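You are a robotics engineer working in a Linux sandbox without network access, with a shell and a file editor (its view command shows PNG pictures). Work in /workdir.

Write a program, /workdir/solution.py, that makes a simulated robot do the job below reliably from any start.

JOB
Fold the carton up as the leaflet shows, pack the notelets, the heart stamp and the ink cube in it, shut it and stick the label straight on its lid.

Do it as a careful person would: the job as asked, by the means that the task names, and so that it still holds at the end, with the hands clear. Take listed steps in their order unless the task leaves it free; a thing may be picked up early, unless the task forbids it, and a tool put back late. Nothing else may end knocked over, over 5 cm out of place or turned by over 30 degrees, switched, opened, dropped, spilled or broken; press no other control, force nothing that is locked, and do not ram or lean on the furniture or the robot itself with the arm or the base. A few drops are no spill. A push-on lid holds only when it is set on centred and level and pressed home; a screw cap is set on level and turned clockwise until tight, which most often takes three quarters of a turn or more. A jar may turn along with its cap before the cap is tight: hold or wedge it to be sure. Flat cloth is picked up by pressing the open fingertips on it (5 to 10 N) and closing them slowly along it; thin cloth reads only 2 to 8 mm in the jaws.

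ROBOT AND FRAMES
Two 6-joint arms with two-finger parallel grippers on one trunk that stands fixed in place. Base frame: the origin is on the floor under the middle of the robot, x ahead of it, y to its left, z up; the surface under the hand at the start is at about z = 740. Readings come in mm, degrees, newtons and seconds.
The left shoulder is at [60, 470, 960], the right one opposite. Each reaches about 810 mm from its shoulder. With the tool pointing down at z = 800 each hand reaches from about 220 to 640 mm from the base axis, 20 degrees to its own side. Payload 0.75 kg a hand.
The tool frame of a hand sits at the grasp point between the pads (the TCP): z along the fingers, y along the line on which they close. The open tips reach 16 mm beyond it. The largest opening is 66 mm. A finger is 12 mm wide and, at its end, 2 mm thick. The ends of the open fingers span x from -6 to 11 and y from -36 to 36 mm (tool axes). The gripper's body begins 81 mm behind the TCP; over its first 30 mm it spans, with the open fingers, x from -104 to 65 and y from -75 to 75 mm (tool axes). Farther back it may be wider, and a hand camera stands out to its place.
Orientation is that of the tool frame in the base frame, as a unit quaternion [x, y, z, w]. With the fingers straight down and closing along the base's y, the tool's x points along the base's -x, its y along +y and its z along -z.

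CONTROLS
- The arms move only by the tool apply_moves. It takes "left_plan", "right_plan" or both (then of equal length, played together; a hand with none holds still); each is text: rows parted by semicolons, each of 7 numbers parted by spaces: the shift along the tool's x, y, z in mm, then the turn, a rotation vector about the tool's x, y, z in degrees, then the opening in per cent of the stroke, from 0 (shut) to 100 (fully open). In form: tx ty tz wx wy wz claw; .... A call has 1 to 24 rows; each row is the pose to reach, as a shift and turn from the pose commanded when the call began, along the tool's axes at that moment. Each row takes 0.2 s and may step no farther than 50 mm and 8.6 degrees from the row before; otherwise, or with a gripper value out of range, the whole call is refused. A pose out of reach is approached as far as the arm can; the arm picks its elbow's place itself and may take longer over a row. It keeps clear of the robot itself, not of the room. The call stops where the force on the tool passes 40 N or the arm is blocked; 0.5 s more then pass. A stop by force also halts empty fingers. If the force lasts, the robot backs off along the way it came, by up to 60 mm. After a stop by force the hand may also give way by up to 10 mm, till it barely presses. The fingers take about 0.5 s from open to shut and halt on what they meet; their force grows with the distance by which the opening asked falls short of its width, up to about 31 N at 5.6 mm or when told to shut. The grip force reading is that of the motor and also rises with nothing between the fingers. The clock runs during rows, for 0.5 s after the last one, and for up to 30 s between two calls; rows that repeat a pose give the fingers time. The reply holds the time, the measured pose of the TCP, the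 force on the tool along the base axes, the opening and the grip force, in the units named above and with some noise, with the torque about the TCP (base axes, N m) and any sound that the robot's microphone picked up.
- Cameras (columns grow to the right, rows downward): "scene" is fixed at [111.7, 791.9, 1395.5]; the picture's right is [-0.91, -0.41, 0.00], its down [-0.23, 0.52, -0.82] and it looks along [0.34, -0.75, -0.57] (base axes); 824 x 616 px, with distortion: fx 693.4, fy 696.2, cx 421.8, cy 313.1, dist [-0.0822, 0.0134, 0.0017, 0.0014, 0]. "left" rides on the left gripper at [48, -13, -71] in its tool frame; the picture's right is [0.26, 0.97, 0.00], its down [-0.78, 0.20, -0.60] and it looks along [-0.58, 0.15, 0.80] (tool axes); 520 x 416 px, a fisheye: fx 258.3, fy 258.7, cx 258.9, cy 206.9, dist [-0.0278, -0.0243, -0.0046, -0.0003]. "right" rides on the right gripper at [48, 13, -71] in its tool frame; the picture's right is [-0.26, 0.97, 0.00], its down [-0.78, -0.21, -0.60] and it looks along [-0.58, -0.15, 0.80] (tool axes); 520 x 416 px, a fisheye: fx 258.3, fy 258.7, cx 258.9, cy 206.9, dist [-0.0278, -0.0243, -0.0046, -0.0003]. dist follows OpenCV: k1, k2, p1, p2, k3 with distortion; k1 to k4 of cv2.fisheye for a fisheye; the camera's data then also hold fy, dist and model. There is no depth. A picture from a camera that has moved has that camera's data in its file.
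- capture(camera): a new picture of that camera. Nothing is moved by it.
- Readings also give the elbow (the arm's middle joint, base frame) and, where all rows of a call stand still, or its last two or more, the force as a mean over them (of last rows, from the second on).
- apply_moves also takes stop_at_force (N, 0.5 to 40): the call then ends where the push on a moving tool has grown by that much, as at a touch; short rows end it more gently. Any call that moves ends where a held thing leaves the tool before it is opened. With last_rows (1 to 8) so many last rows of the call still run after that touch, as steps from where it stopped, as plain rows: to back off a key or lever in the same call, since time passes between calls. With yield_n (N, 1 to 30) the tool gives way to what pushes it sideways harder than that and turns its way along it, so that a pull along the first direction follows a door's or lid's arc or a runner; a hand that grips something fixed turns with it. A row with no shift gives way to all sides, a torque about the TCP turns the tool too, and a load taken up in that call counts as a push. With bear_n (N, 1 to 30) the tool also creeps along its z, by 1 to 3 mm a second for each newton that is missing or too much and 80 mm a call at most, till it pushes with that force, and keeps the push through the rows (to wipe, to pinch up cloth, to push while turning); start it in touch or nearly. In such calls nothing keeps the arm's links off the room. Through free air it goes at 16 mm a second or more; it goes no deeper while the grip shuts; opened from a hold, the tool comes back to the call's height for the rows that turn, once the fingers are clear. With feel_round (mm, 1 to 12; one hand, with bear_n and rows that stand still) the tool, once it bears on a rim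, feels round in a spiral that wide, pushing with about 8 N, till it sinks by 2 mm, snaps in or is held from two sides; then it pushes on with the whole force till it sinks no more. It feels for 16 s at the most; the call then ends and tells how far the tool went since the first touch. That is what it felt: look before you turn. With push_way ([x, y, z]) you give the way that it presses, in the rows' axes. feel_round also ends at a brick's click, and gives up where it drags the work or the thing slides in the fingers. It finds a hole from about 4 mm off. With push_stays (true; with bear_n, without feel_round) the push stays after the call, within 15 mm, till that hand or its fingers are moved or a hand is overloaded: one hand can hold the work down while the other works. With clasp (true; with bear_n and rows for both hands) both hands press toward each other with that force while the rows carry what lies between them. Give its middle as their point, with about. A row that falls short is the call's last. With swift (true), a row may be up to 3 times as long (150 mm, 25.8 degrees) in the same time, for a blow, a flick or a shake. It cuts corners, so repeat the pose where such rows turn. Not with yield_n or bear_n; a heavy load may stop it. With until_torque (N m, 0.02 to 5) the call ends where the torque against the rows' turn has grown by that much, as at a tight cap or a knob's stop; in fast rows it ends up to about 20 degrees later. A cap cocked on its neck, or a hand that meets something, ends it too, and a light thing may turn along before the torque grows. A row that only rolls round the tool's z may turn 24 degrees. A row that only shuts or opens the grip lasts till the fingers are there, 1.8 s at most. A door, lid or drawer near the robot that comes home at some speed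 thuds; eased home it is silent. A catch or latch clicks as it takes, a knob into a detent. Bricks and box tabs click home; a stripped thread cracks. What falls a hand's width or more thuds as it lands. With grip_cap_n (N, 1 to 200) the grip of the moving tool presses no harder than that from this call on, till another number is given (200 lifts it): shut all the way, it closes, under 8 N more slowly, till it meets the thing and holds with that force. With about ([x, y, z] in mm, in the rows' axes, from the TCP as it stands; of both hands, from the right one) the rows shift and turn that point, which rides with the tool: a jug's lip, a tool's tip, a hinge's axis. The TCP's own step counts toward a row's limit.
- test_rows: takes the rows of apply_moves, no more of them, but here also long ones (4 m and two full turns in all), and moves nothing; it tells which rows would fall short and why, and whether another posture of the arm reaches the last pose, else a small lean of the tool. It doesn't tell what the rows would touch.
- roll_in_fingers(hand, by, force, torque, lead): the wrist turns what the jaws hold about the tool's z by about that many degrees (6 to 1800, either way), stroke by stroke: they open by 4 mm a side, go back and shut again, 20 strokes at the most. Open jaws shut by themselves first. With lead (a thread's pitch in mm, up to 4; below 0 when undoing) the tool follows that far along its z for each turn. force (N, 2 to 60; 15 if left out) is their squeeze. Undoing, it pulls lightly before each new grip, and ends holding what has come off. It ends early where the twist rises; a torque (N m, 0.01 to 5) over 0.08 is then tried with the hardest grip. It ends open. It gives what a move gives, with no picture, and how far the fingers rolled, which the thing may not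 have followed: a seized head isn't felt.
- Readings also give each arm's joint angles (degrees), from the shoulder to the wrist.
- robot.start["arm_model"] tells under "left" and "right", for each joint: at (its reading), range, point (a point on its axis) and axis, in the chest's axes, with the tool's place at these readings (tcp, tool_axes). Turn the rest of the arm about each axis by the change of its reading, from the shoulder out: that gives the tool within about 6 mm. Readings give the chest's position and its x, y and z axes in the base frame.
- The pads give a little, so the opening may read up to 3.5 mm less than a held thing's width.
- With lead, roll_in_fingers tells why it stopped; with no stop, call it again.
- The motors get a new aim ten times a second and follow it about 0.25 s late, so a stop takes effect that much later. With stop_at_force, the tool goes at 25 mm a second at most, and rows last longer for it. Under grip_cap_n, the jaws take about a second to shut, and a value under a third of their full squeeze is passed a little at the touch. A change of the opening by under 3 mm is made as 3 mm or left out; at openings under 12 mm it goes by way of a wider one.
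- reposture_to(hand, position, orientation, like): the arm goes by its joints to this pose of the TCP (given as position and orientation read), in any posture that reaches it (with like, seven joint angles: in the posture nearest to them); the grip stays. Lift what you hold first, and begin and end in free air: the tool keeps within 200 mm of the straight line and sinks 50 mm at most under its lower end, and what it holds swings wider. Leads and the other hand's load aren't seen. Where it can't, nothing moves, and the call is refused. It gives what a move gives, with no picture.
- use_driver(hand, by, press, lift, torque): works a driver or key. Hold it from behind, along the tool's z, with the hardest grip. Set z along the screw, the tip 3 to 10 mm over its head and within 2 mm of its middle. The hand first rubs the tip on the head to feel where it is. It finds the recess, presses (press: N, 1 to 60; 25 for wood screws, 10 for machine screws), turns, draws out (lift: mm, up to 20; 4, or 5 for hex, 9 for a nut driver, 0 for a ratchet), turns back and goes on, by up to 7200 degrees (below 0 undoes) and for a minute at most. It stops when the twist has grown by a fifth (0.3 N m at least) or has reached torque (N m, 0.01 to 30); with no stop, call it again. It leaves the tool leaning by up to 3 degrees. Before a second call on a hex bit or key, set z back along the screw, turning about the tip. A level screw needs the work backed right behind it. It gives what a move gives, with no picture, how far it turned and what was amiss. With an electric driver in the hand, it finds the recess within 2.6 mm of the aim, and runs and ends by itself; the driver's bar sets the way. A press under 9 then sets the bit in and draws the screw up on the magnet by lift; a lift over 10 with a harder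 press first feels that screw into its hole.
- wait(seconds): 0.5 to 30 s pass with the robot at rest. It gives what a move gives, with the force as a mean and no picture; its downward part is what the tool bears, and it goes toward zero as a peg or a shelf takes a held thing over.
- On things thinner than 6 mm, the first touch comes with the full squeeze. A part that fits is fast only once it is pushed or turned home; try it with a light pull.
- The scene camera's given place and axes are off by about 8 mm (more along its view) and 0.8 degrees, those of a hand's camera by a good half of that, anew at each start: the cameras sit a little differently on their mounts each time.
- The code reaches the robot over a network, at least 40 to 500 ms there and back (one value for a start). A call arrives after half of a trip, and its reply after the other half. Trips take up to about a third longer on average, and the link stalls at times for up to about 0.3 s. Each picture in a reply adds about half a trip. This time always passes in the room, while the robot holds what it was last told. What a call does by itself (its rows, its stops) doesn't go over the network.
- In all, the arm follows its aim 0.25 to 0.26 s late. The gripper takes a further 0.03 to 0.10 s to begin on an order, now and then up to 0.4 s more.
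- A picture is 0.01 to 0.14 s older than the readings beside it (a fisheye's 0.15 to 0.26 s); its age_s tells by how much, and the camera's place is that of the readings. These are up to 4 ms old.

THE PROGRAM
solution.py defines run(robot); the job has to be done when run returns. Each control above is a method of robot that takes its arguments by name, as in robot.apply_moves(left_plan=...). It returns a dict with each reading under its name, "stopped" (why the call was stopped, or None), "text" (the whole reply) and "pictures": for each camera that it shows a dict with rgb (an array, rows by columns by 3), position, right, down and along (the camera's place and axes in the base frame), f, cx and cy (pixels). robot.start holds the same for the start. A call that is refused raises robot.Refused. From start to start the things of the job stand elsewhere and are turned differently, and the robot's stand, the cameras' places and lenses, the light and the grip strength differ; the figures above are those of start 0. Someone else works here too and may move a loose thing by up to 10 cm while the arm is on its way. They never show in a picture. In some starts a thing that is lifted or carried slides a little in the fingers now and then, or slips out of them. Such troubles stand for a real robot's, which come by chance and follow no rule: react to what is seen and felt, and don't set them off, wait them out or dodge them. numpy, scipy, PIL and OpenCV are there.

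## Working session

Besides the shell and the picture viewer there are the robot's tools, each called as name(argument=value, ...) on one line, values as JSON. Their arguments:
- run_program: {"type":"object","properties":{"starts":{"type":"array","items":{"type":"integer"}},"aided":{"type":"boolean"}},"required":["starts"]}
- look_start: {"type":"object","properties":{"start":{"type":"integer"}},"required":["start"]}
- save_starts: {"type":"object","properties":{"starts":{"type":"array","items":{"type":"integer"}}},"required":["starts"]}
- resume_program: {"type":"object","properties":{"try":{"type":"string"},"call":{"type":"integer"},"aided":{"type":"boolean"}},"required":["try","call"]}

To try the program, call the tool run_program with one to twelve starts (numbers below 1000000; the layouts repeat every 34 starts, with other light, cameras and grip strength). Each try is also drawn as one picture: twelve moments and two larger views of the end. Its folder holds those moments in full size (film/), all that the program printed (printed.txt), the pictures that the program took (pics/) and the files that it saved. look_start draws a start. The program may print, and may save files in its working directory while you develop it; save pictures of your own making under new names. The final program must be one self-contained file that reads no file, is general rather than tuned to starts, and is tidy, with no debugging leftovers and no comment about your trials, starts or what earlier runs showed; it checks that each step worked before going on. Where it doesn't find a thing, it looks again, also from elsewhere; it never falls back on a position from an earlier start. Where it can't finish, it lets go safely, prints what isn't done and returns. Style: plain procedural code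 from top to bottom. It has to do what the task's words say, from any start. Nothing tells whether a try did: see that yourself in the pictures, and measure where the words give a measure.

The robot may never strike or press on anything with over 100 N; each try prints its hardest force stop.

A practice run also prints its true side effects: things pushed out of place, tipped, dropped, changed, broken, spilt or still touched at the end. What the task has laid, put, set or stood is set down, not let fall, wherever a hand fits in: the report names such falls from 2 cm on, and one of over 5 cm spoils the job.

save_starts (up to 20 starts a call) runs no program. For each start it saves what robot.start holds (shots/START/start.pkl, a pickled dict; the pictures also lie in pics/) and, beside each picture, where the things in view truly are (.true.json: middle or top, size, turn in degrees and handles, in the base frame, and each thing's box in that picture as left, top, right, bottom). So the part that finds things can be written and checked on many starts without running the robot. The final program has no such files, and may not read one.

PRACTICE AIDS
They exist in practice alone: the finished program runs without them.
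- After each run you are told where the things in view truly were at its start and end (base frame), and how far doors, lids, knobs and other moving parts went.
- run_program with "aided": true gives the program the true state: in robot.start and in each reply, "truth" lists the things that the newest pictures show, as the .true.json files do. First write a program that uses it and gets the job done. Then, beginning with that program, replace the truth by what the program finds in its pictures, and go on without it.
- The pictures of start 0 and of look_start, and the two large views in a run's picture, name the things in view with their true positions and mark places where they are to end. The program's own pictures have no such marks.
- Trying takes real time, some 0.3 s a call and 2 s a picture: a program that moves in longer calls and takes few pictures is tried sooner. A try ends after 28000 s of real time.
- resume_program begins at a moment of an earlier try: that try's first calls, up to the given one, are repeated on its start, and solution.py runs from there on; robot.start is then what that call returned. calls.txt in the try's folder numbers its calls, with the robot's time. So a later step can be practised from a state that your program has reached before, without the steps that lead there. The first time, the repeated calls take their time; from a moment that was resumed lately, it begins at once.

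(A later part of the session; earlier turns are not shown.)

```bash
cd /workdir/runs; /workdir/f/lg 076_start76 48 215 | grep -v "visit, travel\|stand_aside" | cut -c1-190 | head -120
```

```text
 cal 14 misfit 0.5 307.2 -18.4 -61. e -4.8 -1.2 -0.3
 top notelets 330. -388.6 764. 171.6 0.94 4 true {centre: 337.0, -389.0, 755.0, yaw: -8.0, tilt: 0}
 spot notelets 0.94 e-7. 0.4 0. 
 top heart stamp 358.6 -303.6 768. 339.9 0.94 4 true {centre: 365.0, -303.0, 758.0, yaw: -19.0, tilt: 0}
 spot heart stamp 0.94 e-6.4 -0.6 -1. 
 top ink cube 361.3 -222.5 765. 353.7 0.84 4 true {centre: 367.0, -222.0, 757.0, yaw: -6.0, tilt: 0}
 spot ink cube 0.84 e-5.7 -0.5 -1.5
 top label 380.6 371. 815.5 238.2 0.79 8 true {centre: 384.0, 374.0, 815.0, yaw: -121.0, tilt: 0}
 spot label 0.79 e-3.4 -3. 0.2
#1 raise_wall back call 48 t 90
 drag 307. -18. -61. -> 368. 40. -61. l:floor r:board cost 1
 50 drag, touch, travel l-18.6 -2. 78.8 e 1.5 -2. 1.7 w66.0 g0 f-3. 8. 2. 
 52 r q0.76 308 -17 -61 e-4. 0.5 -0.4 
 53 drag, touch, go l-14.9 -0.7 11.2 e 0.1 -0.7 0.7 w66.0 g0 f-5. 9. 3. 
 54 drag, touch, go l-13.9 -0.4 3.7 e 1.1 -0.4 1.2 w66.0 g0 f-5. 8. 3. 
 55 drag, touch, press l-15.7 -0.6 2.7 e-1.8 -0.1 -1. w66.0 g0 f-2. 4. 10. 
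 56 drag, touch, travel l-15.8 -0.6 2.6 e-1.9 -0.2 -1.1 w66.0 g0 f-1. 2. 9. r340.8 -92.4 85.5 e0. 0.3 2.4 w0.0 g26 f 7. 3. -2. 
 57 drag, touch, go l-15.8 -0.6 2.6 e-1.9 -0.2 -1.1 w66.0 g0 f-1. 0. 9. r341.1 -91.7 17.4 e0.4 1.2 1.4 w0.0 g25 f1. 1. 2. 
 58 drag, touch, go l-15.8 -0.6 2.6 e-1.9 -0.2 -1.1 w66.0 g0 f-1. 1. 9. r341. -91.8 9. e0.3 1.1 1. w0.0 g26 f0. 1. 3. 
 59 drag, touch, press l-15.8 -0.6 2.6 e-1.9 -0.2 -1.1 w66.0 g0 f 0. -1. 7. r341. -92.1 7.7 e-0. -0.3 -1.3 w0.0 g26 f 2. 1. 12. 
 60 arrange, drag, drag l-37.5 73.1 2.7 e-1.1 -6.3 0.2 w65.5 g0 f 2. -13. 6. r340.8 -92.1 7.6 e-0.2 -0.3 -1.4 w0.0 g26 f 0. 2. 13. 
 61 drag, release, press l-17. -7. 2.9 e-0.1 -0.2 0.2 w66.0 g0 f 3. -5. 0. r 361.4 -172.4 7.5 e-0.1 -0.4 -1.5 w0.0 g26 f 0. 1. 13. 
 62 drag, drag, release l-18.8 -6.6 60.3 e-1.9 0.4 -2.6 w66.0 g0 f-0. 1. -5. r 361.4 -172.4 7.6 e-0.1 -0.4 -1.4 w0.0 g25 f 0. 0. 13. 
 63 drag, release, press l-18.7 -6.7 60.7 e-1.8 0.3 -2.2 w66.0 g0 f 0. -0. -6. r 361.5 -171.8 8.4 e0.1 0.6 0.8 w0.0 g26 f-3. -1. -1. 
 64 drag, drag, release l-18.3 -6.4 61.5 e-1.4 0.6 -1.4 w66.0 g0 f 1. -1. -4. r 362.3 -170.2 71.7 e0.8 1.5 3.3 w0.0 g26 f-0. -0. -5. 
 68 l q0.81 329 -2 -69 e-5.7 -0.5 -0.4 
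Trouble: the carton cannot be brought to a place with room for this
 69 back_off, press 
 70 back_off 
 71 back_off, go 
 72 back_off, press 
 73 back_off 
 74 back_off, go 
 77 l q0.77 329 -2 -69 e-5.9 -0.3 -0.4 
 drag 329. -2. -69. -> 368. 40. -69. l:floor r:board cost 1
 79 drag, touch, travel l-19.1 -1.2 76.5 e 1. -1.2 -0.6 w66.0 g0 f-6. 9. -0. 
 81 r q0.76 331 -1 -69 e-4.2 0.1 -0.5 
 82 drag, touch, go l-13.5 -1.7 10.5 e 1.5 -1.7 -0. w66.0 g0 f-5. 8. 3. 
 83 drag, touch, go l-12. -1.2 3.8 e 3. -1.2 1.3 w66.0 g0 f-3. 6. 3. 
 84 drag, touch, press l-13.8 -1.6 2.8 e-1.8 -0.4 -1. w66.0 g0 f-1. 1. 7. 
 85 drag, touch, travel l-14.1 -1.7 2.7 e-2.1 -0.5 -1.1 w66.0 g0 f-1. 2. 8. r355.8 -71.3 84.9 e-0.7 1.5 1.8 w0.0 g26 f 7. 3. -2. 
 86 drag, touch, go l-14.2 -1.6 2.7 e-2.2 -0.5 -1.1 w66.0 g0 f-1. 2. 8. r356.2 -72.7 16.5 e-0.2 0.3 0.5 w0.0 g26 f1. 1. 3. 
 87 drag, touch, go l-14.2 -1.6 2.7 e-2.2 -0.5 -1.1 w66.0 g0 f-1. 2. 8. r356.2 -72.4 8.4 e-0.2 0.6 0.4 w0.0 g26 f2. 0. 4. 
 88 drag, touch, press l-14.1 -1.7 2.7 e-2.2 -0.5 -1.1 w66.0 g0 f-1. 0. 7. r356.4 -72.8 7.9 e 0.2 -0.4 -0.5 w0.0 g26 f-1. -1. 10. 
 89 arrange, drag, drag l-38.5 41.7 2.6 e 0.4 -6.3 -0.1 w65.3 g0 f 2. -13. 5. r356.3 -72.8 7.8 e 0.1 -0.4 -0.6 w0.0 g26 f-1. -1. 13. 
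 90 drag, release, press l-13.7 -8.2 2.8 e 0. -0.3 0.2 w66.0 g0 f 2. -2. -1. r 381. -123. 7.7 e 0.2 -0.5 -0.7 w0.0 g26 f-2. 0. 12. 
 91 drag, drag, release l-13.8 -8.7 59.9 e-0.1 -0.5 -2.9 w66.0 g0 f 0. 1. -6. r 381. -123.1 7.8 e 0.2 -0.6 -0.6 w0.0 g26 f-2. -0. 12. 
 92 drag, release, press l-13.9 -8.8 60.4 e-0.2 -0.6 -2.4 w66.0 g0 f 0. -1. -5. r 380.8 -121. 9. e-0.2 2.1 1.2 w0.0 g26 f-3. -1. -2. 
 93 drag, drag, release l-13.7 -8.6 61.3 e 0. -0.4 -1.5 w66.0 g0 f 0. -1. -5. r 379.6 -118.7 69.8 e-1.2 2.3 0.8 w0.0 g26 f 0. -1. -6. 
 97 l q0.79 342 12 -73 e-5.4 -1. -0.4 
 drag 342. 12. -73. -> 356. 8. -73. l:floor r:board cost 182
 99 drag, touch, travel l-20.6 -0.3 77.9 e-0.5 -0.3 0.8 w66.0 g0 f-6. 10. 1. 
 101 r q0.80 343 13 -73 e-4. -0.4 -0.5 
 102 drag, touch, go l-15.3 -0.7 10.7 e-0.3 -0.7 0.2 w66.0 g0 f-6. 7. 2. 
 103 drag, touch, go l-14.6 -0.6 3.1 e 0.4 -0.6 0.6 w66.0 g0 f-6. 8. 4. 
 104 drag, touch, press l-14.7 -0.5 2.9 e-0.1 0. -0.2 w66.0 g0 f 4. -7. 6. 
 105 drag, touch, travel l-15. -0.7 2.9 e-0.3 -0.1 -0.2 w66.0 g0 f 4. -4. 7. r370.6 -61.6 84.4 e0.2 0.5 1.3 w0.0 g23 f 8. 2. -3. 
 106 drag, touch, go l-15.1 -0.6 2.9 e-0.5 -0. -0.2 w66.0 g0 f 2. -4. 7. r371. -61.9 16.9 e0.6 0.5 0.9 w0.0 g23 f1. 1. 4. 
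 107 drag, touch, go l-15.1 -0.6 2.9 e-0.5 -0. -0.2 w66.0 g0 f 4. -4. 7. r371.2 -61.8 8.6 e0.9 0.6 0.6 w0.0 g24 f1. 1. 2. 
 108 drag, touch, press l-15.1 -0.7 2.9 e-0.5 -0.2 -0.2 w66.0 g0 f 2. -4. 7. r371. -62.4 7.8 e-0.2 -0.5 -0.8 w0.0 g23 f 1. 1. 11. 
 109 arrange, drag, drag l-8.8 9.8 2.8 e-1.8 -0.4 -0.1 w65.0 g0 f-12. 11. 18. r371.2 -62.3 7.6 e-0.1 -0.5 -1. w0.0 g23 f 1. -0. 12. 
 110 drag, release, press l-16.6 -1.4 3.1 e 0.3 -0.3 0.3 w65.8 g0 f 0. -1. 3. r363. -73.5 7.6 e-0. -0.6 -1. w0.0 g23 f-1. -0. 14. 
 111 drag, drag, release l-16.7 -0.6 60.1 e-0.1 0.7 -2.9 w66.0 g0 f-0. 0. -5. r362.9 -73.5 7.7 e-0.1 -0.6 -0.9 w0.0 g23 f-0. 0. 15. 
 112 drag, release, press l-16.7 -0.5 60.6 e-0.1 0.8 -2.4 w66.0 g0 f 1. -1. -6. r362.8 -73.1 8.1 e-0.1 0.3 0.4 w0.0 g23 f-3. -1. -2. 
 113 drag, drag, release l-16.2 -0.3 61.2 e 0.4 1.1 -1.8 w66.0 g0 f 1. -2. -5. r361.8 -70.7 69.1 e-1. 2.5 1. w0.0 g23 f-0. -0. -5. 
 117 l q0.78 350 12 -76 e-5.8 -1.1 -0.4 
 drag 350. 12. -76. -> 344. 24. -76. l:floor_across r:board cost 88
 118 drag, touch, travel l-0.1 -5. 77.6 e-0.2 -1.6 0.2 w66.0 g0 f-6. 11. 1. 
 120 r q0.79 351 13 -76 e-3.9 -0.1 -0.4 
 121 drag, touch, go l 0.5 -1.8 8.5 e 0.5 -1.8 -2. w66.0 g0 f 0. -1. 4. 
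 122 drag, touch, go l 0.1 -1.4 2.3 e 0.1 -1.4 -0.2 w66.0 g0 f-1. 1. 5. 
 123 drag, touch, press l-0. -1.4 2.1 e-0.1 -0. -0.2 w66.0 g0 f-2. 4. 11. 
 124 drag, touch, travel l 0. -1.5 2.1 e-0. -0. -0.2 w66.0 g0 f-2. 4. 11. r370. -52.2 83.9 e-0.7 1. 0.8 w0.0 g26 f 8. 3. -2. 
 125 drag, touch, go l 0. -1.5 2.1 e-0. -0.1 -0.2 w66.0 g0 f-1. 3. 11. r370.2 -54.1 17.9 e-0.4 -0.6 1.9 w0.0 g26 f2. 1. 3. 
 126 drag, touch, go l 0.1 -1.4 2.1 e-0. 0. -0.2 w66.0 g0 f-2. 4. 12. r370.1 -54.6 8.8 e-0.5 -1.1 0.8 w0.0 g26 f0. 0. 4. 
 127 drag, touch, press l 0.1 -1.4 2.1 e-0. 0. -0.2 w66.0 g0 f-1. 2. 11. r370.1 -55.3 7.7 e 0. -0.6 -1.1 w0.0 g26 f-1. -2. 10. 
 128 arrange, drag, drag l-14.5 -6.5 2.3 e-1.6 -0.7 0.2 w66.0 g0 f 9. -14. 6. r370. -55.3 7.6 e-0.1 -0.7 -1.2 w0.0 g26 f-1. -0. 12. 
 129 drag, release, press l-2.4 -2.1 2.9 e-0.8 -0. 0.6 w66.0 g0 f-2. 4. -1. r383. -51.9 7.6 e 0. -0.7 -1.2 w0.0 g26 f-1. -1. 12. 
 130 drag, drag, release l-2.2 -2. 60.6 e 0.1 0.1 -2.4 w66.0 g0 f 0. -1. -6. r383. -51.9 7.6 e 0. -0.7 -1.2 w0.0 g25 f-1. -1. 12. 
 131 drag, release, press l-2.2 -2. 61.1 e 0.1 0.1 -1.9 w66.0 g0 f-0. -2. -5. r382.9 -50.8 8.6 e-0.1 1.2 1. w0.0 g25 f-2. -0. -1. 
 132 drag, drag, release l-2. -1.8 61.9 e 0.3 0.3 -1.1 w66.0 g0 f 0. -0. -5. r382.5 -47.6 70.4 e-0.3 3.2 1.8 w0.0 g26 f 0. 0. -5. 
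 136 l q0.78 349 13 -75 e-5.5 -1.2 -0.6 
 drag 349. 13. -75. -> 344. 24. -75. l:floor_across r:board cost 83
 137 drag, touch, travel l 0.6 -4.4 77.4 e 0.5 -0.9 -0. w66.0 g0 f-6. 12. 1. 
 139 r q0.77 350 13 -75 e-4.4 -1.2 -0.6 
 140 drag, touch, go l 0.3 -0.5 11.3 e 0.3 -0.5 0.8 w66.0 g0 f 0. -1. 3. 
 141 drag, touch, go l 0.2 -0.6 2.5 e 0.2 -0.6 0. w66.0 g0 f0. 0. 4. 
 142 drag, touch, press l 0.1 -0.5 2.1 e-0. 0.1 -0.4 w66.0 g0 f 1. -2. 11. 
 143 drag, touch, travel l 0.1 -0.6 2.1 e-0.1 -0. -0.4 w66.0 g0 f 1. -0. 9. r371.8 -53.3 84.3 e0.7 0.1 1.2 w0.0 g26 f 7. 3. -2. 
 144 drag, touch, go l 0.1 -0.6 2.1 e-0.1 -0. -0.4 w66.0 g0 f 1. -1. 10. r372.2 -52.5 17.7 e1.1 1.2 1.7 w0.0 g26 f 2. -0. 3. 
 145 drag, touch, go l 0.1 -0.6 2.1 e-0.1 -0. -0.4 w66.0 g0 f 2. -2. 9. r372. -52.7 9.2 e0.9 0.9 1.2 w0.0 g26 f2. 0. 3. 
 146 drag, touch, press l 0.1 -0.6 2.1 e-0. -0. -0.4 w66.0 g0 f 1. -2. 8. r372. -53.8 7.6 e-0. -1. -1.6 w0.0 g26 f2. 0. 7. 
 147 arrange, drag, drag l-13.1 -4.5 2.1 e-0.9 -1.1 -0. w66.0 g0 f 7. -15. 6. r372. -53.9 7.6 e-0. -1.2 -1.6 w0.0 g26 f0. 0. 9. 
 148 drag, release, press l-0.6 -1.8 2.3 e 0.1 -0. 0.2 w65.8 g0 f 0. -2. 1. r384.3 -51.9 7.6 e 0. -1.2 -1.6 w0.0 g26 f 1. -0. 8. 
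 149 drag, drag, release l-0.3 -2.1 58.9 e 0.3 -0.3 -3.4 w66.0 g0 f 1. -1. -5. r384.3 -51.9 7.6 e 0. -1.2 -1.6 w0.0 g26 f 0. -1. 10. 
 150 drag, release, press l 0.3 -2.5 60.4 e 0.9 -0.8 -1.9 w66.0 g0 f 4. -6. -4. r384.2 -51.1 8.4 e-0.1 0.8 0.8 w0.0 g26 f-3. -0. -2. 
 151 drag, drag, release l 0.6 -2.3 61.2 e 1.2 -0.5 -1.1 w66.0 g0 f 4. -6. -4. r383.6 -47.8 69.3 e-0.6 3.3 0.9 w0.0 g25 f-0. -0. -5. 
 155 l q0.76 348 14 -75 e-5.3 -1.2 -0.4 
 drag 348. 14. -75. -> 344. 24. -75. l:floor_across r:board cost 80
 156 drag, touch, travel l-0.1 -4. 76.7 e-0.2 -0.5 -0.7 w66.0 g0 f-6. 12. 1. 
 158 r q0.77 349 14 -75 e-4.1 -0.9 -0.4 
 159 drag, touch, go l 0. -0.8 10.9 e 0. -0.8 0.4 w66.0 g0 f 1. -2. 2. 
 160 drag, touch, go l-1.2 -0.8 2.7 e-1.2 -0.8 0.2 w66.0 g0 f-2. 3. 4. 
 161 drag, touch, press l-1.3 -0.9 2.4 e-0.1 -0.1 -0.3 w66.0 g0 f-3. 5. 10. 
 162 drag, touch, travel l-1.3 -0.9 2.4 e-0.1 -0.1 -0.3 w66.0 g0 f-2. 4. 9. r372.5 -54.9 84.9 e 0.1 -0.4 1.8 w0.0 g25 f 8. 2. -3. 
 163 drag, touch, go l-1.2 -0.9 2.4 e 0. -0.1 -0.3 w66.0 g0 f-2. 3. 9. r372.7 -53.6 18.1 e0.4 1.1 2.1 w0.0 g26 f0. 1. 4. 
 164 drag, touch, go l-1.2 -0.9 2.4 e 0. -0.1 -0.3 w66.0 g0 f-2. 4. 10. r372.8 -53.8 9.1 e0.5 0.8 1.1 w0.0 g25 f-0. -0. 3. 
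 165 drag, touch, press l-1.2 -0.9 2.4 e 0. -0.1 -0.3 w66.0 g0 f-2. 2. 10. r372.8 -55.1 7.8 e 0. -1.3 -1.3 w0.0 g25 f-1. 0. 7. 
 166 arrange, drag, drag l-13.8 -4.7 2.4 e-1.8 -1.4 -0. w66.0 g0 f 8. -14. 6. r372.7 -55.2 7.8 e-0.1 -1.4 -1.3 w0.0 g25 f-2. 0. 9. 
 167 drag, release, press l-3. -2.4 2.5 e-0. -0.1 0.1 w66.0 g0 f-1. 1. -0. r383.6 -53.5 7.8 e-0. -1.4 -1.3 w0.0 g25 f-1. -1. 9. 
 168 drag, drag, release l-3.5 -3.6 59.8 e-0.5 -1.2 -2.7 w66.0 g0 f 1. -1. -4. r383.6 -53.5 7.7 e-0. -1.4 -1.4 w0.0 g25 f-2. 1. 10. 
 169 drag, release, press l-3.6 -3.7 60.3 e-0.6 -1.3 -2.2 w66.0 g0 f 0. 0. -5. r383.7 -52.5 8.2 e0.2 1. 0.5 w0.0 g25 f-3. -0. -2. 
 170 drag, drag, release l-3.1 -3.3 61.4 e-0.1 -0.9 -1.1 w66.0 g0 f 1. -1. -6. r384. -48.4 70.1 e0.3 4.1 1.8 w0.0 g25 f 0. 1. -6. 
 174 l q0.77 346 17 -75 e-5.4 -0.1 -0.7 
Trouble: the carton cannot be brought to a place with room for this
 175 back_off, press 
 176 back_off 
 177 back_off, go 
 178 back_off, press 
 179 back_off 
```

```bash
cd /workdir/runs; cat 076_start81/printed.txt | cut -c1-170; ls 076_start76/pics/*png | sed -n '17,34p' | tr '\n' ' '
```

```text
#0 survey call 0 t 0
   cal [8] misfit 0.4 [362.9 -23.2 -67.9] e [-2.9  4.   0.4]
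   cal [14] misfit 0.6 [364.  -22.4 -67.8] e [-1.8  4.8  0.5]
#1 raise_wall back call 48 t 80
   drag [364. -22. -68.] -> [356.  40. -68.] l:floor r:board cost 2
   drag [355.  27. -68.] -> [ 368.  104. -100.] l:outer r:outer cost 7
 [105] l q0.99 [371  95 -96] e[-1.8  4.6  0.7] ba -0/0 lbe 12/21
#2 raise_wall front call 118 t 215
   drag [369.  96. -97.] -> [ 452.   56. -100.] l:outer r:outer cost 5
 [140] l q0.68 [ 447   59 -101] e[-2.   6.8  0.3] 
 [143] l q0.69 [ 447   59 -101] e[-1.9  6.9  0. ] 
 [148] l q0.69 [ 445   58 -101] e[-2.5  6.5  0.4] fr 0/0 lfe -1/nan
   NOTE 156 stopped stopped in row 1 (left hand): the force on the tool passed its limit at 41 N (the readings are from after the stop); the commanded pose is now the mea
   NOTE 156 stopped in row 1 (left hand) the force on the tool passed its limit at 41 N (the readings are from after the stop); the commanded pose is now the measured one
Trouble: stopped in row 1 (left hand): the force on the tool passed its limit at 41 N (the readings are from after the stop); the commanded pose is now the measured one
#3 set_back_wall call 189 t 330
   drag [ 445.   56. -101.] -> [404.  24. -80.] l:outer r:outer cost 4
 [235] l q0.92 [403  25 -82] e[-1.9  5.9  0.5] ba 89/88 li -31/nan lbe -27/nan rbe -9/-29
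#4 set_front_wall call 235 t 394
#5 fold_flap left front ear call 248 t 413
#6 fold_flap left back ear call 262 t 446
#7 fold_flap right front ear call 276 t 476
#8 fold_flap right back ear call 300 t 520
   drag [404.  23. -82.] -> [428. -40. -90.] r:wall cost 4
#9 raise_side right call 337 t 582
#10 raise_side left call 372 t 648
   drag [420. -38. -90.] -> [392.  -8. -90.] r:wall cost 4
#11 roll_side left call 423 t 744
 [425] l q0.85 [389 -10 -88] e[-0.2  5.1  0.9] lo 45/nan li 4/13 ri 4/11
 [440] l q0.85 [387 -11 -89] e[-2.   5.2  0.2] lo 89/89 li 97/88
#12 roll_side right call 440 t 769
   NOTE 460 stopped stopped in row 3 (right hand): the held thing left the tool; the commanded pose is now the measured one
   NOTE 460 stopped in row 3 (right hand) the held thing left the tool; the commanded pose is now the measured one
 [472] r q0.89 [385 -10 -89] e[-1.8  4.5  0.8] lbe 82/89 ro 90/89 ri 97/88
#13 fold_flap right wing call 472 t 821
#14 fold_flap left wing call 498 t 875
 [521] l q0.78 [386  -8 -90] e[-1.2  5.1  0.4] li -17/-17 lw 30/84 rfe 82/89 rbe 82/89
#15 fold_flap tuck call 532 t 950
   drag [386.  -8. -90.] -> [392.  -8. -70.] r:wall cost 4
#16 pack notelets call 570 t 1019
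   spot notelets 0.94 e[-0.3  3.8  0. ]
   spot notelets 0.95 e[-0.1  3.4  0. ]
   slid (10, 90, 180) [ 0.6  0.2 -0. ] 0.74
#17 pack_cube call 597 t 1062
   spot heart stamp 0.95 e[1.  4.1 0. ]
   spot heart stamp 0.95 e[1.4 3.8 0. ]
   slid (15, 90, 0) [ 2.4  0.8 -0. ] 0.93
#18 pack_cube call 620 t 1097
   spot ink cube 0.88 e[1.9 4.6 0.5]
   spot ink cube 0.86 e[2.2 4.  0.5]
   TRAVEL right spare 0 first 21 last 3
   slid (0, 90, 0) [0. 0. 0.] 0.59
#19 shut_lid call 645 t 1138
   drag [393.  -8. -71.] -> [356.  40. -80.] r:wall cost 4
#20 stick_label call 687 t 1218
   spot label 0.88 e[-5.6  4.8  0.2]
   drag [353.  46. -80.] -> [320. 136. -80.] l:lid cost 5
   no label 0.65 [706]
Trouble: the label is not where it was
   spot label 0.88 e[-5.6  5.   0.2]
   no label 0.61 [721]
Trouble: the label is not where it was
   spot label 0.88 e[-5.6  4.9  0.2]
   no label 0.66 [736]
Trouble: the label is not where it was
end call 736 t 1291
076_start76/pics/059_right.png 076_start76/pics/066_right.png 076_start76/pics/086_left.png 076_start76/pics/097_left.png 076_start76/pics/102_right.png 076_start76/pics/121_left.png 076_start76/pics/125_right.png 076_start76/pics/144_left.png 076_start76/pics/147_right.png 076_start76/pics/166_left.png 076_start76/pics/169_right.png 076_start76/pics/187_left.png 076_start76/pics/190_right.png 076_start76/pics/208_left.png 076_start76/pics/218_left.png 076_start76/pics/222_right.png 076_start76/pics/240_left.png 076_start76/pics/243_right.png 
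```

```bash
cd /workdir/runs; /workdir/f/lg 076_start81 140 189 | grep -v "visit, travel\|stand_aside" | cut -c1-200 | head -60; ls 076_start81/pics/*png | awk -F/ '{print $3}' | sed -n '24,34p' | tr '\n' ' '
```

```text
 141 prepare, touch, travel r156.4 2. 77.6 e 4.8 2. -0. w65.8 g0 f2. 1. 4. lw=-6 ba=50
 143 l q0.69 447 59 -101 e-1.9 6.9 0. 
 144 prepare, touch, go r145.3 0.6 12.7 e2.3 0.6 0.7 w65.8 g0 f-7. -6. 4. ba=50 lw=-6
 145 prepare, touch, go r143.9 1.4 3.8 e 0.9 1.4 -0.2 w65.8 g0 f-7. -6. 3. ba=50 lw=-6
 146 prepare, touch, press r146.1 0. 2.8 e 2.2 -1.4 -1.1 w66.0 g1 f 6. 6. 16. ba=50 lw=-6
 148 l q0.69 445 58 -101 e-2.5 6.5 0.4 fr 0/0 lfe -1/nan
 149 lift_edge, pinch, travel l-86.1 -65. 70.3 e 0.4 0.9 -0.9 w66.0 g0 f-1. 1. 3. r144.3 0.9 2.8 e 2.3 -1.5 -1.1 w66.0 g1 f 7. 5. 17. 
 150 lift_edge, pinch, go l-85.6 -65.2 8. e 0.9 0.8 -0.2 w66.0 g0 f 1. -1. 2. r144.3 0.9 2.8 e 2.3 -1.5 -1.1 w66.0 g0 f 6. 6. 17. 
 151 lift_edge, pinch, go l-87.6 -69.1 -1.6 e-1. -3.1 -2.8 w65.7 g0 f 0. 0. 14. r144.4 1. 2.7 e 2.4 -1.4 -1.2 w66.0 g0 f 6. 6. 16. 
 152 lift_edge, pinch, press l-87.8 -69. -1.6 e-0.2 0.1 0. w66.0 g0 f 2. 1. 16. r144.4 1. 2.7 e 2.4 -1.4 -1.2 w66.0 g1 f 7. 5. 18. 
 153 raise_wall, lift_edge, pinch l-84. -69.6 -1.8 e 3.5 -0.5 -0.2 w57.3 g9 f-0. -2. 14. r144.4 0.9 2.7 e 2.4 -1.5 -1.1 w66.0 g0 f 7. 6. 17. 
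 154 raise_wall, lift_edge, pinch l-78.5 -69.1 12.8 e 0.3 0.6 -0.3 w52.9 g10 f-11. 12. 29. r144.6 0.9 2.6 e 2.6 -1.5 -1.3 w66.0 g0 f 6. 5. 17. lfe=44
 155 lift_edge, pinch, wait l-78.5 -68.9 12.9 e 0.4 0.7 -0.2 w52.8 g10 f-10. 13. 29. r144.7 1. 2.5 e 2.7 -1.5 -1.4 w66.0 g0 f 5. 4. 17. lfe=45
 156 lift_edge, pinch, go l-80. -69. 14.3 e 4.1 0.6 -63.9 w56.2 g0 f 1. -2. 3. r144.6 0.8 2.7 e 2.6 -1.6 -1.2 w65.8 g0 f1. 0. 4. lfe=21
 NOTE 156 stopped stopped in row 1 (left hand): the force on the tool passed its limit at 41 N (the readings are from after the stop); the commanded pose is now the mea
Trouble: stopped in row 1 (left hand): the force on the tool passed its limit at 41 N (the readings are from after the stop); the commanded pose is now the measured one
 157 back_off, press l-80. -69. 14.5 e-0. 0. 0.2 w56.2 g0 f 0. -2. 2. r144.6 0.8 2.8 e-0. -0. 0.1 w65.8 g0 f2. 0. 3. lfe=21
 158 back_off l-83.2 -68.4 17. e-3.2 0.6 2.4 w64.9 g0 f-3. 5. 4. r144.6 1.2 2.7 e 0. 0.4 -0. w65.7 g0 f2. 2. 2. lfe=21
 159 back_off, go l-64.6 -69.8 56. e-2.3 -1.1 -3.8 w66.0 g0 f 1. -2. -6. r144.5 1.2 2.7 e-0.1 0.4 -0. w65.7 g0 f1. 0. 1. lfe=21
 160 back_off, release, press l-64.3 -69.2 57.2 e-2. -0.5 -2.6 w66.0 g0 f-0. 1. -5. r144.5 1.1 2.8 e 0. -0.1 0.1 w65.8 g0 f 1. 1. -1. lfe=21
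 161 back_off, release l-64.2 -69.1 57.5 e-1.9 -0.4 -2.2 w66.0 g0 f 1. -1. -4. r145. 0.4 59.1 e 0.6 -0.7 -3.7 w65.8 g0 f-1. 0. -6. lfe=21
 167 l q0.71 444 57 -101 e-2.6 6.6 0.3 fr 1/nan lfe 18/nan
 168 prepare, touch, travel r153. -1.9 77.4 e 1.4 -1.8 -0.2 w65.8 g0 f2. 2. 3. lw=-6 ba=50
 170 l q0.71 444 57 -101 e-2.8 6.7 0.3 fr 1/nan lfe 18/nan
 171 prepare, touch, go r143.7 -0.7 10.5 e 0.7 -0.7 -1.5 w65.8 g0 f-6. -6. 3. ba=50
 172 prepare, touch, go r142.6 -0.2 3.9 e-0.4 -0.2 -0.1 w65.8 g0 f-6. -6. 4. ba=50
 173 prepare, touch, press r144.6 -1.5 2.9 e 2. -1.3 -1.1 w65.7 g0 f 2. 3. 17. ba=50
 175 l q0.72 442 56 -101 e-2.1 6.4 0. fr 0/0 lfe 18/nan
 176 raise_wall, travel l-109.6 -71.1 73.2 e-1. 0.9 1.5 w40.0 g0 f 7. -2. -3. r143.4 -0.7 2.8 e 2. -1.3 -1.2 w65.7 g0 f 2. 3. 18. lfe=21
 177 raise_wall, go l-106. -71.3 18.1 e-0.4 0.7 2.1 w40.0 g0 f-5. 3. 3. r143.4 -0.7 2.8 e 2. -1.3 -1.2 w65.7 g0 f 1. 2. 18. lfe=21
 178 raise_wall, go l-72.4 -67.7 27.9 e-3.5 3.3 0.1 w40.0 g0 f 0. 1. -6. r143.4 -0.7 2.8 e 2. -1.3 -1.2 w65.7 g0 f 2. 2. 18. lfe=44
 179 raise_wall, close_under l-80.9 -73.7 17.1 e 3.8 -2.7 0.3 w1.4 g14 f 0. -4. 1. r143.2 -1.2 2.8 e 1.7 -1.7 -1.2 w65.8 g0 f 1. 2. 19. lfe=51
 180 raise_wall l-91.3 -39.7 29.4 e1.4 2.9 3.6 w2.0 g12 f-2. -0. -2. r143.8 -0.7 2.7 e 2.4 -1.2 -1.2 w66.0 g0 f 1. -0. 20. lfe=7
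 181 raise_wall, overbend l-91.3 -31. 23.9 e1.6 2.4 1.4 w1.0 g26 f-9. 3. 3. r143.9 -0.9 2.7 e 2.4 -1.4 -1.2 w66.0 g0 f 0. 0. 21. lfe=-5 lbe=9
 182 raise_wall, overbend, wait l-91.3 -31.3 24. e1.6 2.1 1.6 w1.0 g26 f-6. 1. 2. r143.9 -1. 2.7 e 2.4 -1.5 -1.2 w66.0 g1 f 1. 0. 20. lfe=-4 lbe=9
 183 raise_wall, overbend l-92.1 -45.6 28.9 e0.9 3.9 3.4 w0.9 g26 f 9. -6. -3. r143.9 -1. 2.7 e 2.4 -1.5 -1.2 w66.0 g0 f 1. 1. 19. fr=81
 184 overbend, let_go, go l-92.8 -48. 27.1 e0.2 1.4 1.6 w19.9 g0 f 6. -4. -3. r143.9 -1. 2.7 e 2.4 -1.5 -1.2 w66.0 g0 f 1. 1. 19. lfe=4 fr=70
 185 overbend, let_go, go l-105.7 -55.3 74.8 e0.2 0.9 1.5 w19.9 g0 f 8. -5. -4. r143.9 -1. 2.7 e 2.4 -1.5 -1.2 w65.9 g0 f 0. 0. 19. lfe=4 fr=70
 189 l q0.78 445 56 -101 e-1.2 6.2 0.4 fr 71/70 lfe 4/nan
#3 set_back_wall call 189 t 330
 drag 445. 56. -101. -> 404. 24. -80. l:outer r:outer cost 4
128_left.png 144_left.png 151_right.png 168_left.png 171_left.png 177_left.png 198_left.png 201_left.png 207_left.png 223_left.png 229_right.png 
```

```bash
cd /workdir/runs; for r in 076_start79 076_start81 076_start94 066_start65; do echo $r; grep "top .* true" $r/log.txt | sed -E "s/.*top ([a-z ]+) \[.*'centre': (\[[^]]*\]), 'yaw': ([^,]*),.*/\1 \2 \3/" | uniq | tr '\n' ';'; echo; done; grep -l "has been moved\|not lie still" */log.txt */printed.txt | head
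```

```text
076_start79
notelets [407.0, -319.0, 755.0] -87.0;heart stamp [497.0, -330.0, 757.0] -98.0;ink cube [577.0, -316.0, 755.0] -85.0;label [378.0, 384.0, 815.0] -123.0;notelets [407.0, -319.0, 755.0] -87.0;heart stamp [497.0, -330.0, 757.0] -98.0;ink cube [577.0, -316.0, 755.0] -85.0;label [378.0, 384.0, 815.0] -123.0;notelets [407.0, -319.0, 755.0] -87.0;notelets [383.0, 31.0, 810.0] -68.0;notelets [396.0, 37.0, 751.0] -68.0;ink cube [577.0, -316.0, 755.0] -85.0;ink cube [418.0, -12.0, 810.0] -70.0;ink cube [433.0, -6.0, 751.0] -70.0;heart stamp [497.0, -330.0, 757.0] -98.0;heart stamp [396.0, -20.0, 814.0] -70.0;heart stamp [390.0, -23.0, 753.0] -70.0;label [378.0, 384.0, 815.0] -123.0;
076_start81
notelets [302.0, -222.0, 757.0] -169.0;heart stamp [303.0, -312.0, 758.0] -180.0;ink cube [328.0, -389.0, 756.0] -167.0;label [346.0, 416.0, 815.0] -120.0;notelets [302.0, -222.0, 757.0] -169.0;heart stamp [303.0, -312.0, 758.0] -180.0;ink cube [328.0, -389.0, 756.0] -167.0;label [346.0, 416.0, 815.0] -120.0;notelets [300.0, -221.0, 755.0] -168.0;notelets [381.0, 8.0, 813.0] -72.0;notelets [391.0, 14.0, 751.0] -73.0;heart stamp [302.0, -311.0, 757.0] -179.0;heart stamp [409.0, -36.0, 812.0] -72.0;heart stamp [422.0, -33.0, 753.0] -72.0;ink cube [328.0, -388.0, 755.0] -166.0;ink cube [388.0, -43.0, 813.0] -72.0;ink cube [388.0, -44.0, 751.0] -72.0;label [346.0, 416.0, 815.0] -120.0;
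076_start94
notelets [562.0, -296.0, 755.0] -90.0;heart stamp [651.0, -312.0, 757.0] -101.0;ink cube [732.0, -303.0, 755.0] -88.0;label [477.0, 402.0, 815.0] -92.0;notelets [562.0, -296.0, 755.0] -90.0;heart stamp [651.0, -312.0, 757.0] -101.0;ink cube [732.0, -303.0, 755.0] -88.0;label [477.0, 402.0, 815.0] -92.0;notelets [562.0, -296.0, 755.0] -90.0;notelets [362.0, 34.0, 807.0] -70.0;notelets [376.0, 41.0, 751.0] -69.0;ink cube [732.0, -303.0, 755.0] -88.0;ink cube [374.0, -13.0, 800.0] -70.0;ink cube [410.0, -2.0, 751.0] -69.0;heart stamp [651.0, -312.0, 757.0] -101.0;heart stamp [364.0, -21.0, 815.0] -69.0;heart stamp [371.0, -17.0, 753.0] -69.0;label [477.0, 402.0, 815.0] -92.0;
066_start65
notelets [319.0, -191.0, 756.0] -67.0;heart stamp [408.0, -171.0, 758.0] -78.0;ink cube [479.0, -131.0, 757.0] -65.0;label [402.0, 399.0, 815.0] -60.0;notelets [319.0, -191.0, 756.0] -67.0;heart stamp [408.0, -171.0, 758.0] -78.0;ink cube [479.0, -131.0, 757.0] -65.0;label [402.0, 399.0, 815.0] -60.0;notelets [320.0, -192.0, 755.0] -67.0;notelets [329.0, 48.0, 813.0] -70.0;notelets [336.0, 52.0, 751.0] -69.0;ink cube [478.0, -131.0, 755.0] -65.0;ink cube [350.0, 4.0, 812.0] -72.0;ink cube [367.0, 11.0, 751.0] -72.0;heart stamp [408.0, -172.0, 757.0] -78.0;heart stamp [328.0, -3.0, 813.0] -72.0;heart stamp [328.0, -1.0, 753.0] -72.0;
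```

```bash
cd /workdir/runs; cat 076_start79/printed.txt 076_start94/printed.txt | cut -c1-150 | grep -v "NOTE.*stopped stopped"
```

```text
#0 survey call 0 t 0
   cal [8] misfit 0.3 [356.4  30.7 -90.6] e [-5.6 -2.3 -0.6]
   cal [14] misfit 0.4 [359.2  30.9 -90.6] e [-2.8 -2.1 -0.6]
#1 raise_wall back call 48 t 82
   drag [359.  31. -91.] -> [ 344.   72. -100.] l:outer r:outer cost 5
 [86] l q0.99 [346  65 -99] e[-1.2 -2.6 -0.5] ba -0/0 lbe 11/20
#2 raise_wall front call 99 t 178
   drag [345.  66. -99.] -> [ 440.   24. -100.] l:outer r:outer cost 5
#3 set_back_wall call 153 t 272
   drag [ 440.   29. -102.] -> [404.  24. -80.] l:outer r:outer cost 4
#4 set_front_wall call 199 t 335
#5 fold_flap left front ear call 212 t 354
#6 fold_flap left back ear call 227 t 390
#7 fold_flap right front ear call 241 t 421
#8 fold_flap right back ear call 265 t 466
   drag [407.  22. -82.] -> [404.  -8. -90.] r:wall cost 4
#9 raise_side right call 302 t 530
 [337] r q0.76 [401  -9 -93] e[-0.6 -4.1 -1.8] ro 48/nan ri -1/12
#10 raise_side left call 337 t 596
 [372] l q0.84 [395  -8 -90] e[-2.7 -2.3 -0.3] lo 45/nan li 4/12
#11 roll_side left call 372 t 665
 [374] l q0.85 [396  -8 -90] e[-2.2 -2.3 -0.1] lo 45/nan li 4/12
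   NOTE 381 stopped in row 4 (left hand) the held thing left the tool; the commanded pose is now the measured one
 [392] l q0.86 [394  -8 -90] e[-3.  -2.  -0.8] lo 89/89 li 97/89
#12 roll_side right call 392 t 694
 [405] r q0.83 [393  -7 -90] e[-3.4 -2.9 -0.7] lbe 82/89 ro 46/nan ri 3/12
 [422] r q0.81 [392  -8 -90] e[-2.8 -3.3 -0.3] lbe 82/89 rfe 82/89 ro 90/89 ri 63/87
#13 fold_flap right wing call 422 t 744
#14 fold_flap left wing call 447 t 796
 [470] l q0.80 [392  -7 -91] e[-3.  -2.4 -0.8] li -16/-17 lw 30/84 rfe 82/89 rbe 82/89
#15 fold_flap tuck call 481 t 870
   drag [392.  -7. -91.] -> [404.   8. -70.] l:side cost 4
#16 pack notelets call 518 t 940
   spot notelets 0.97 e[-4.4 -2.1  0. ]
   spot notelets 0.95 e[-4.5 -1.8  0. ]
   slid (15, 90, 180) [0.2 0.1 0. ] 0.75
#17 pack_cube call 547 t 984
   spot ink cube 0.90 e[-4.5 -3.   0.5]
   spot ink cube 0.88 e[-4.3 -2.9  0.5]
   slid (15, 90, 180) [ 0.4  0.2 -0. ] 0.80
#18 pack_cube call 574 t 1028
   spot heart stamp 0.96 e[-4.9 -2.5  0. ]
   spot heart stamp 0.96 e[-5.  -1.7  0. ]
   TRAVEL right spare 0 first 21 last 3
   slid (0, 90, 0) [ 2.9  1.1 -0. ] 0.75
#19 shut_lid call 597 t 1068
   drag [401.  10. -70.] -> [356.  40. -80.] l:side cost 4
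   NOTE 624 stopped in row 17 (left hand) the held thing left the tool; the commanded pose is now the measured one
#20 stick_label call 641 t 1155
   spot label 0.93 e[ 1.4 -2.4  0.2]
   drag [346.  47. -79.] -> [332. 152. -79.] l:lid cost 5
   no label 0.63 [660]
Trouble: the label is not where it was
   spot label 0.93 e[ 1.5 -2.5  0.2]
   no label 0.55 [675]
Trouble: the label is not where it was
   spot label 0.93 e[ 1.6 -2.3  0.2]
   no label 0.55 [690]
Trouble: the label is not where it was
end call 690 t 1231
#0 survey call 0 t 0
   cal [8] misfit 0.4 [ 406.    57.  -115.5] e [ 3.  -3.6 -0.5]
   cal [13] misfit 0.4 [ 406.8   54.1 -115.9] e [ 3.8 -6.5 -0.9]
#1 raise_wall back call 45 t 75
   drag [ 407.   54. -116.] -> [ 392. -104.  -90.] l:outer r:outer cost 6
 [82] r q0.99 [399 -84 -95] e[ 3.4 -6.6 -0.8] ba -0/0 rbe 9/16
 [90] r q0.99 [399 -84 -95] e[ 3.  -6.9 -0.7] ba -0/0 rbe 8/16
#2 raise_wall front call 113 t 198
   drag [398. -84. -95.] -> [416. -88. -80.] l:outer r:outer cost 4
#3 set_back_wall call 167 t 286
   drag [416. -91. -79.] -> [ 416.  -40. -100.] l:outer r:outer cost 4
#4 set_front_wall call 213 t 347
#5 fold_flap left front ear call 226 t 365
#6 fold_flap left back ear call 250 t 409
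   drag [416. -44. -96.] -> [392.   8. -90.] l:wall cost 4
#7 fold_flap right front ear call 287 t 470
#8 fold_flap right back ear call 310 t 512
#9 raise_side right call 324 t 541
 [359] r q0.91 [389   8 -92] e[ 4.7 -6.8 -1.1] ro 47/nan ri 2/12
#10 raise_side left call 359 t 605
#11 roll_side left call 394 t 671
   NOTE 402 stopped in row 4 (left hand) the held thing left the tool; the commanded pose is now the measured one
#12 roll_side right call 413 t 697
 [426] r q0.88 [382   8 -90] e[ 3.2 -6.8 -0.5] lfe 80/89 ro 47/nan ri 3/12
 [443] r q0.89 [381   8 -90] e[ 3.5 -7.2 -0.7] lfe 80/89 ro 90/89 ri 63/90
#13 fold_flap right wing call 443 t 746
   drag [381.   8. -90.] -> [368.  -8. -90.] l:wall cost 3
#14 fold_flap left wing call 484 t 821
 [507] l q0.80 [368 -10 -91] e[ 3.5 -4.7 -0.7] li -17/-17 lw 30/83 rfe 82/89 rbe 81/89
#15 fold_flap tuck call 518 t 893
   drag [368. -10. -91.] -> [380.   8. -70.] l:side cost 4
#16 pack notelets call 555 t 962
   spot notelets 0.96 e[-0.6 -7.2  0. ]
   spot notelets 0.94 e[ 0.9 -7.9  0. ]
   slid (10, 90, 180) [-0.9 -0.3 -0. ] 0.83
#17 pack_cube call 583 t 1005
   spot ink cube 0.90 e[-2.9 -9.3  0.5]
   spot ink cube 0.89 e[-0.5 -9.8  0.5]
   TRAVEL right spare 0 first 19 last -5
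   slid (35, 90, 0) [-0.7 -0.2  0. ] 0.75
#18 pack_cube call 610 t 1048
   spot heart stamp 0.93 e[-1.2 -8.2  0. ]
   spot heart stamp 0.93 e[ 1.  -9.4  0. ]
   TRAVEL right spare 0 first 21 last -1
   slid (5, 90, 0) [-1.5 -0.6 -0. ] 0.87
#19 shut_lid call 636 t 1090
   NOTE 650 stopped in row 9 (left hand) the held thing left the tool; the commanded pose is now the measured one
#20 stick_label call 665 t 1148
   spot label 0.94 e[ 8.8 -7.4  0.2]
   drag [363.   9. -67.] -> [380. 104. -67.] l:lid cost 4
   no label 0.72 [684]
Trouble: the label is not where it was
   spot label 0.93 e[ 8.6 -7.5  0.2]
   no label 0.71 [699]
Trouble: the label is not where it was
   spot label 0.94 e[ 8.9 -7.6  0.2]
   no label 0.69 [714]
Trouble: the label is not where it was
end call 714 t 1216
```

```bash
cd /workdir/runs; for r in 076_start*; do echo $r $(stat -c %y $r/mark_0.pkl $r/log.txt $r/calls.txt $r/solution.py | cut -c12-19 | tr '\n' ' ') $(tail -1 $r/calls.txt); done; nproc
```

```text
076_start73 19:46:24 20:03:57 00:00:00 19:46:23 367 752.3 s apply_moves
076_start76 19:45:57 20:32:41 00:00:00 19:45:56 817 1662.5 s apply_moves
076_start79 19:45:56 20:18:14 00:00:00 19:45:55 690 1231.1 s capture
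076_start81 19:46:23 20:20:29 00:00:00 19:46:22 736 1291.3 s capture
076_start90 19:45:57 20:12:55 00:00:00 19:45:56 578 1012.9 s apply_moves
076_start94 19:45:57 20:19:30 00:00:00 19:45:56 714 1216.2 s capture
2
```

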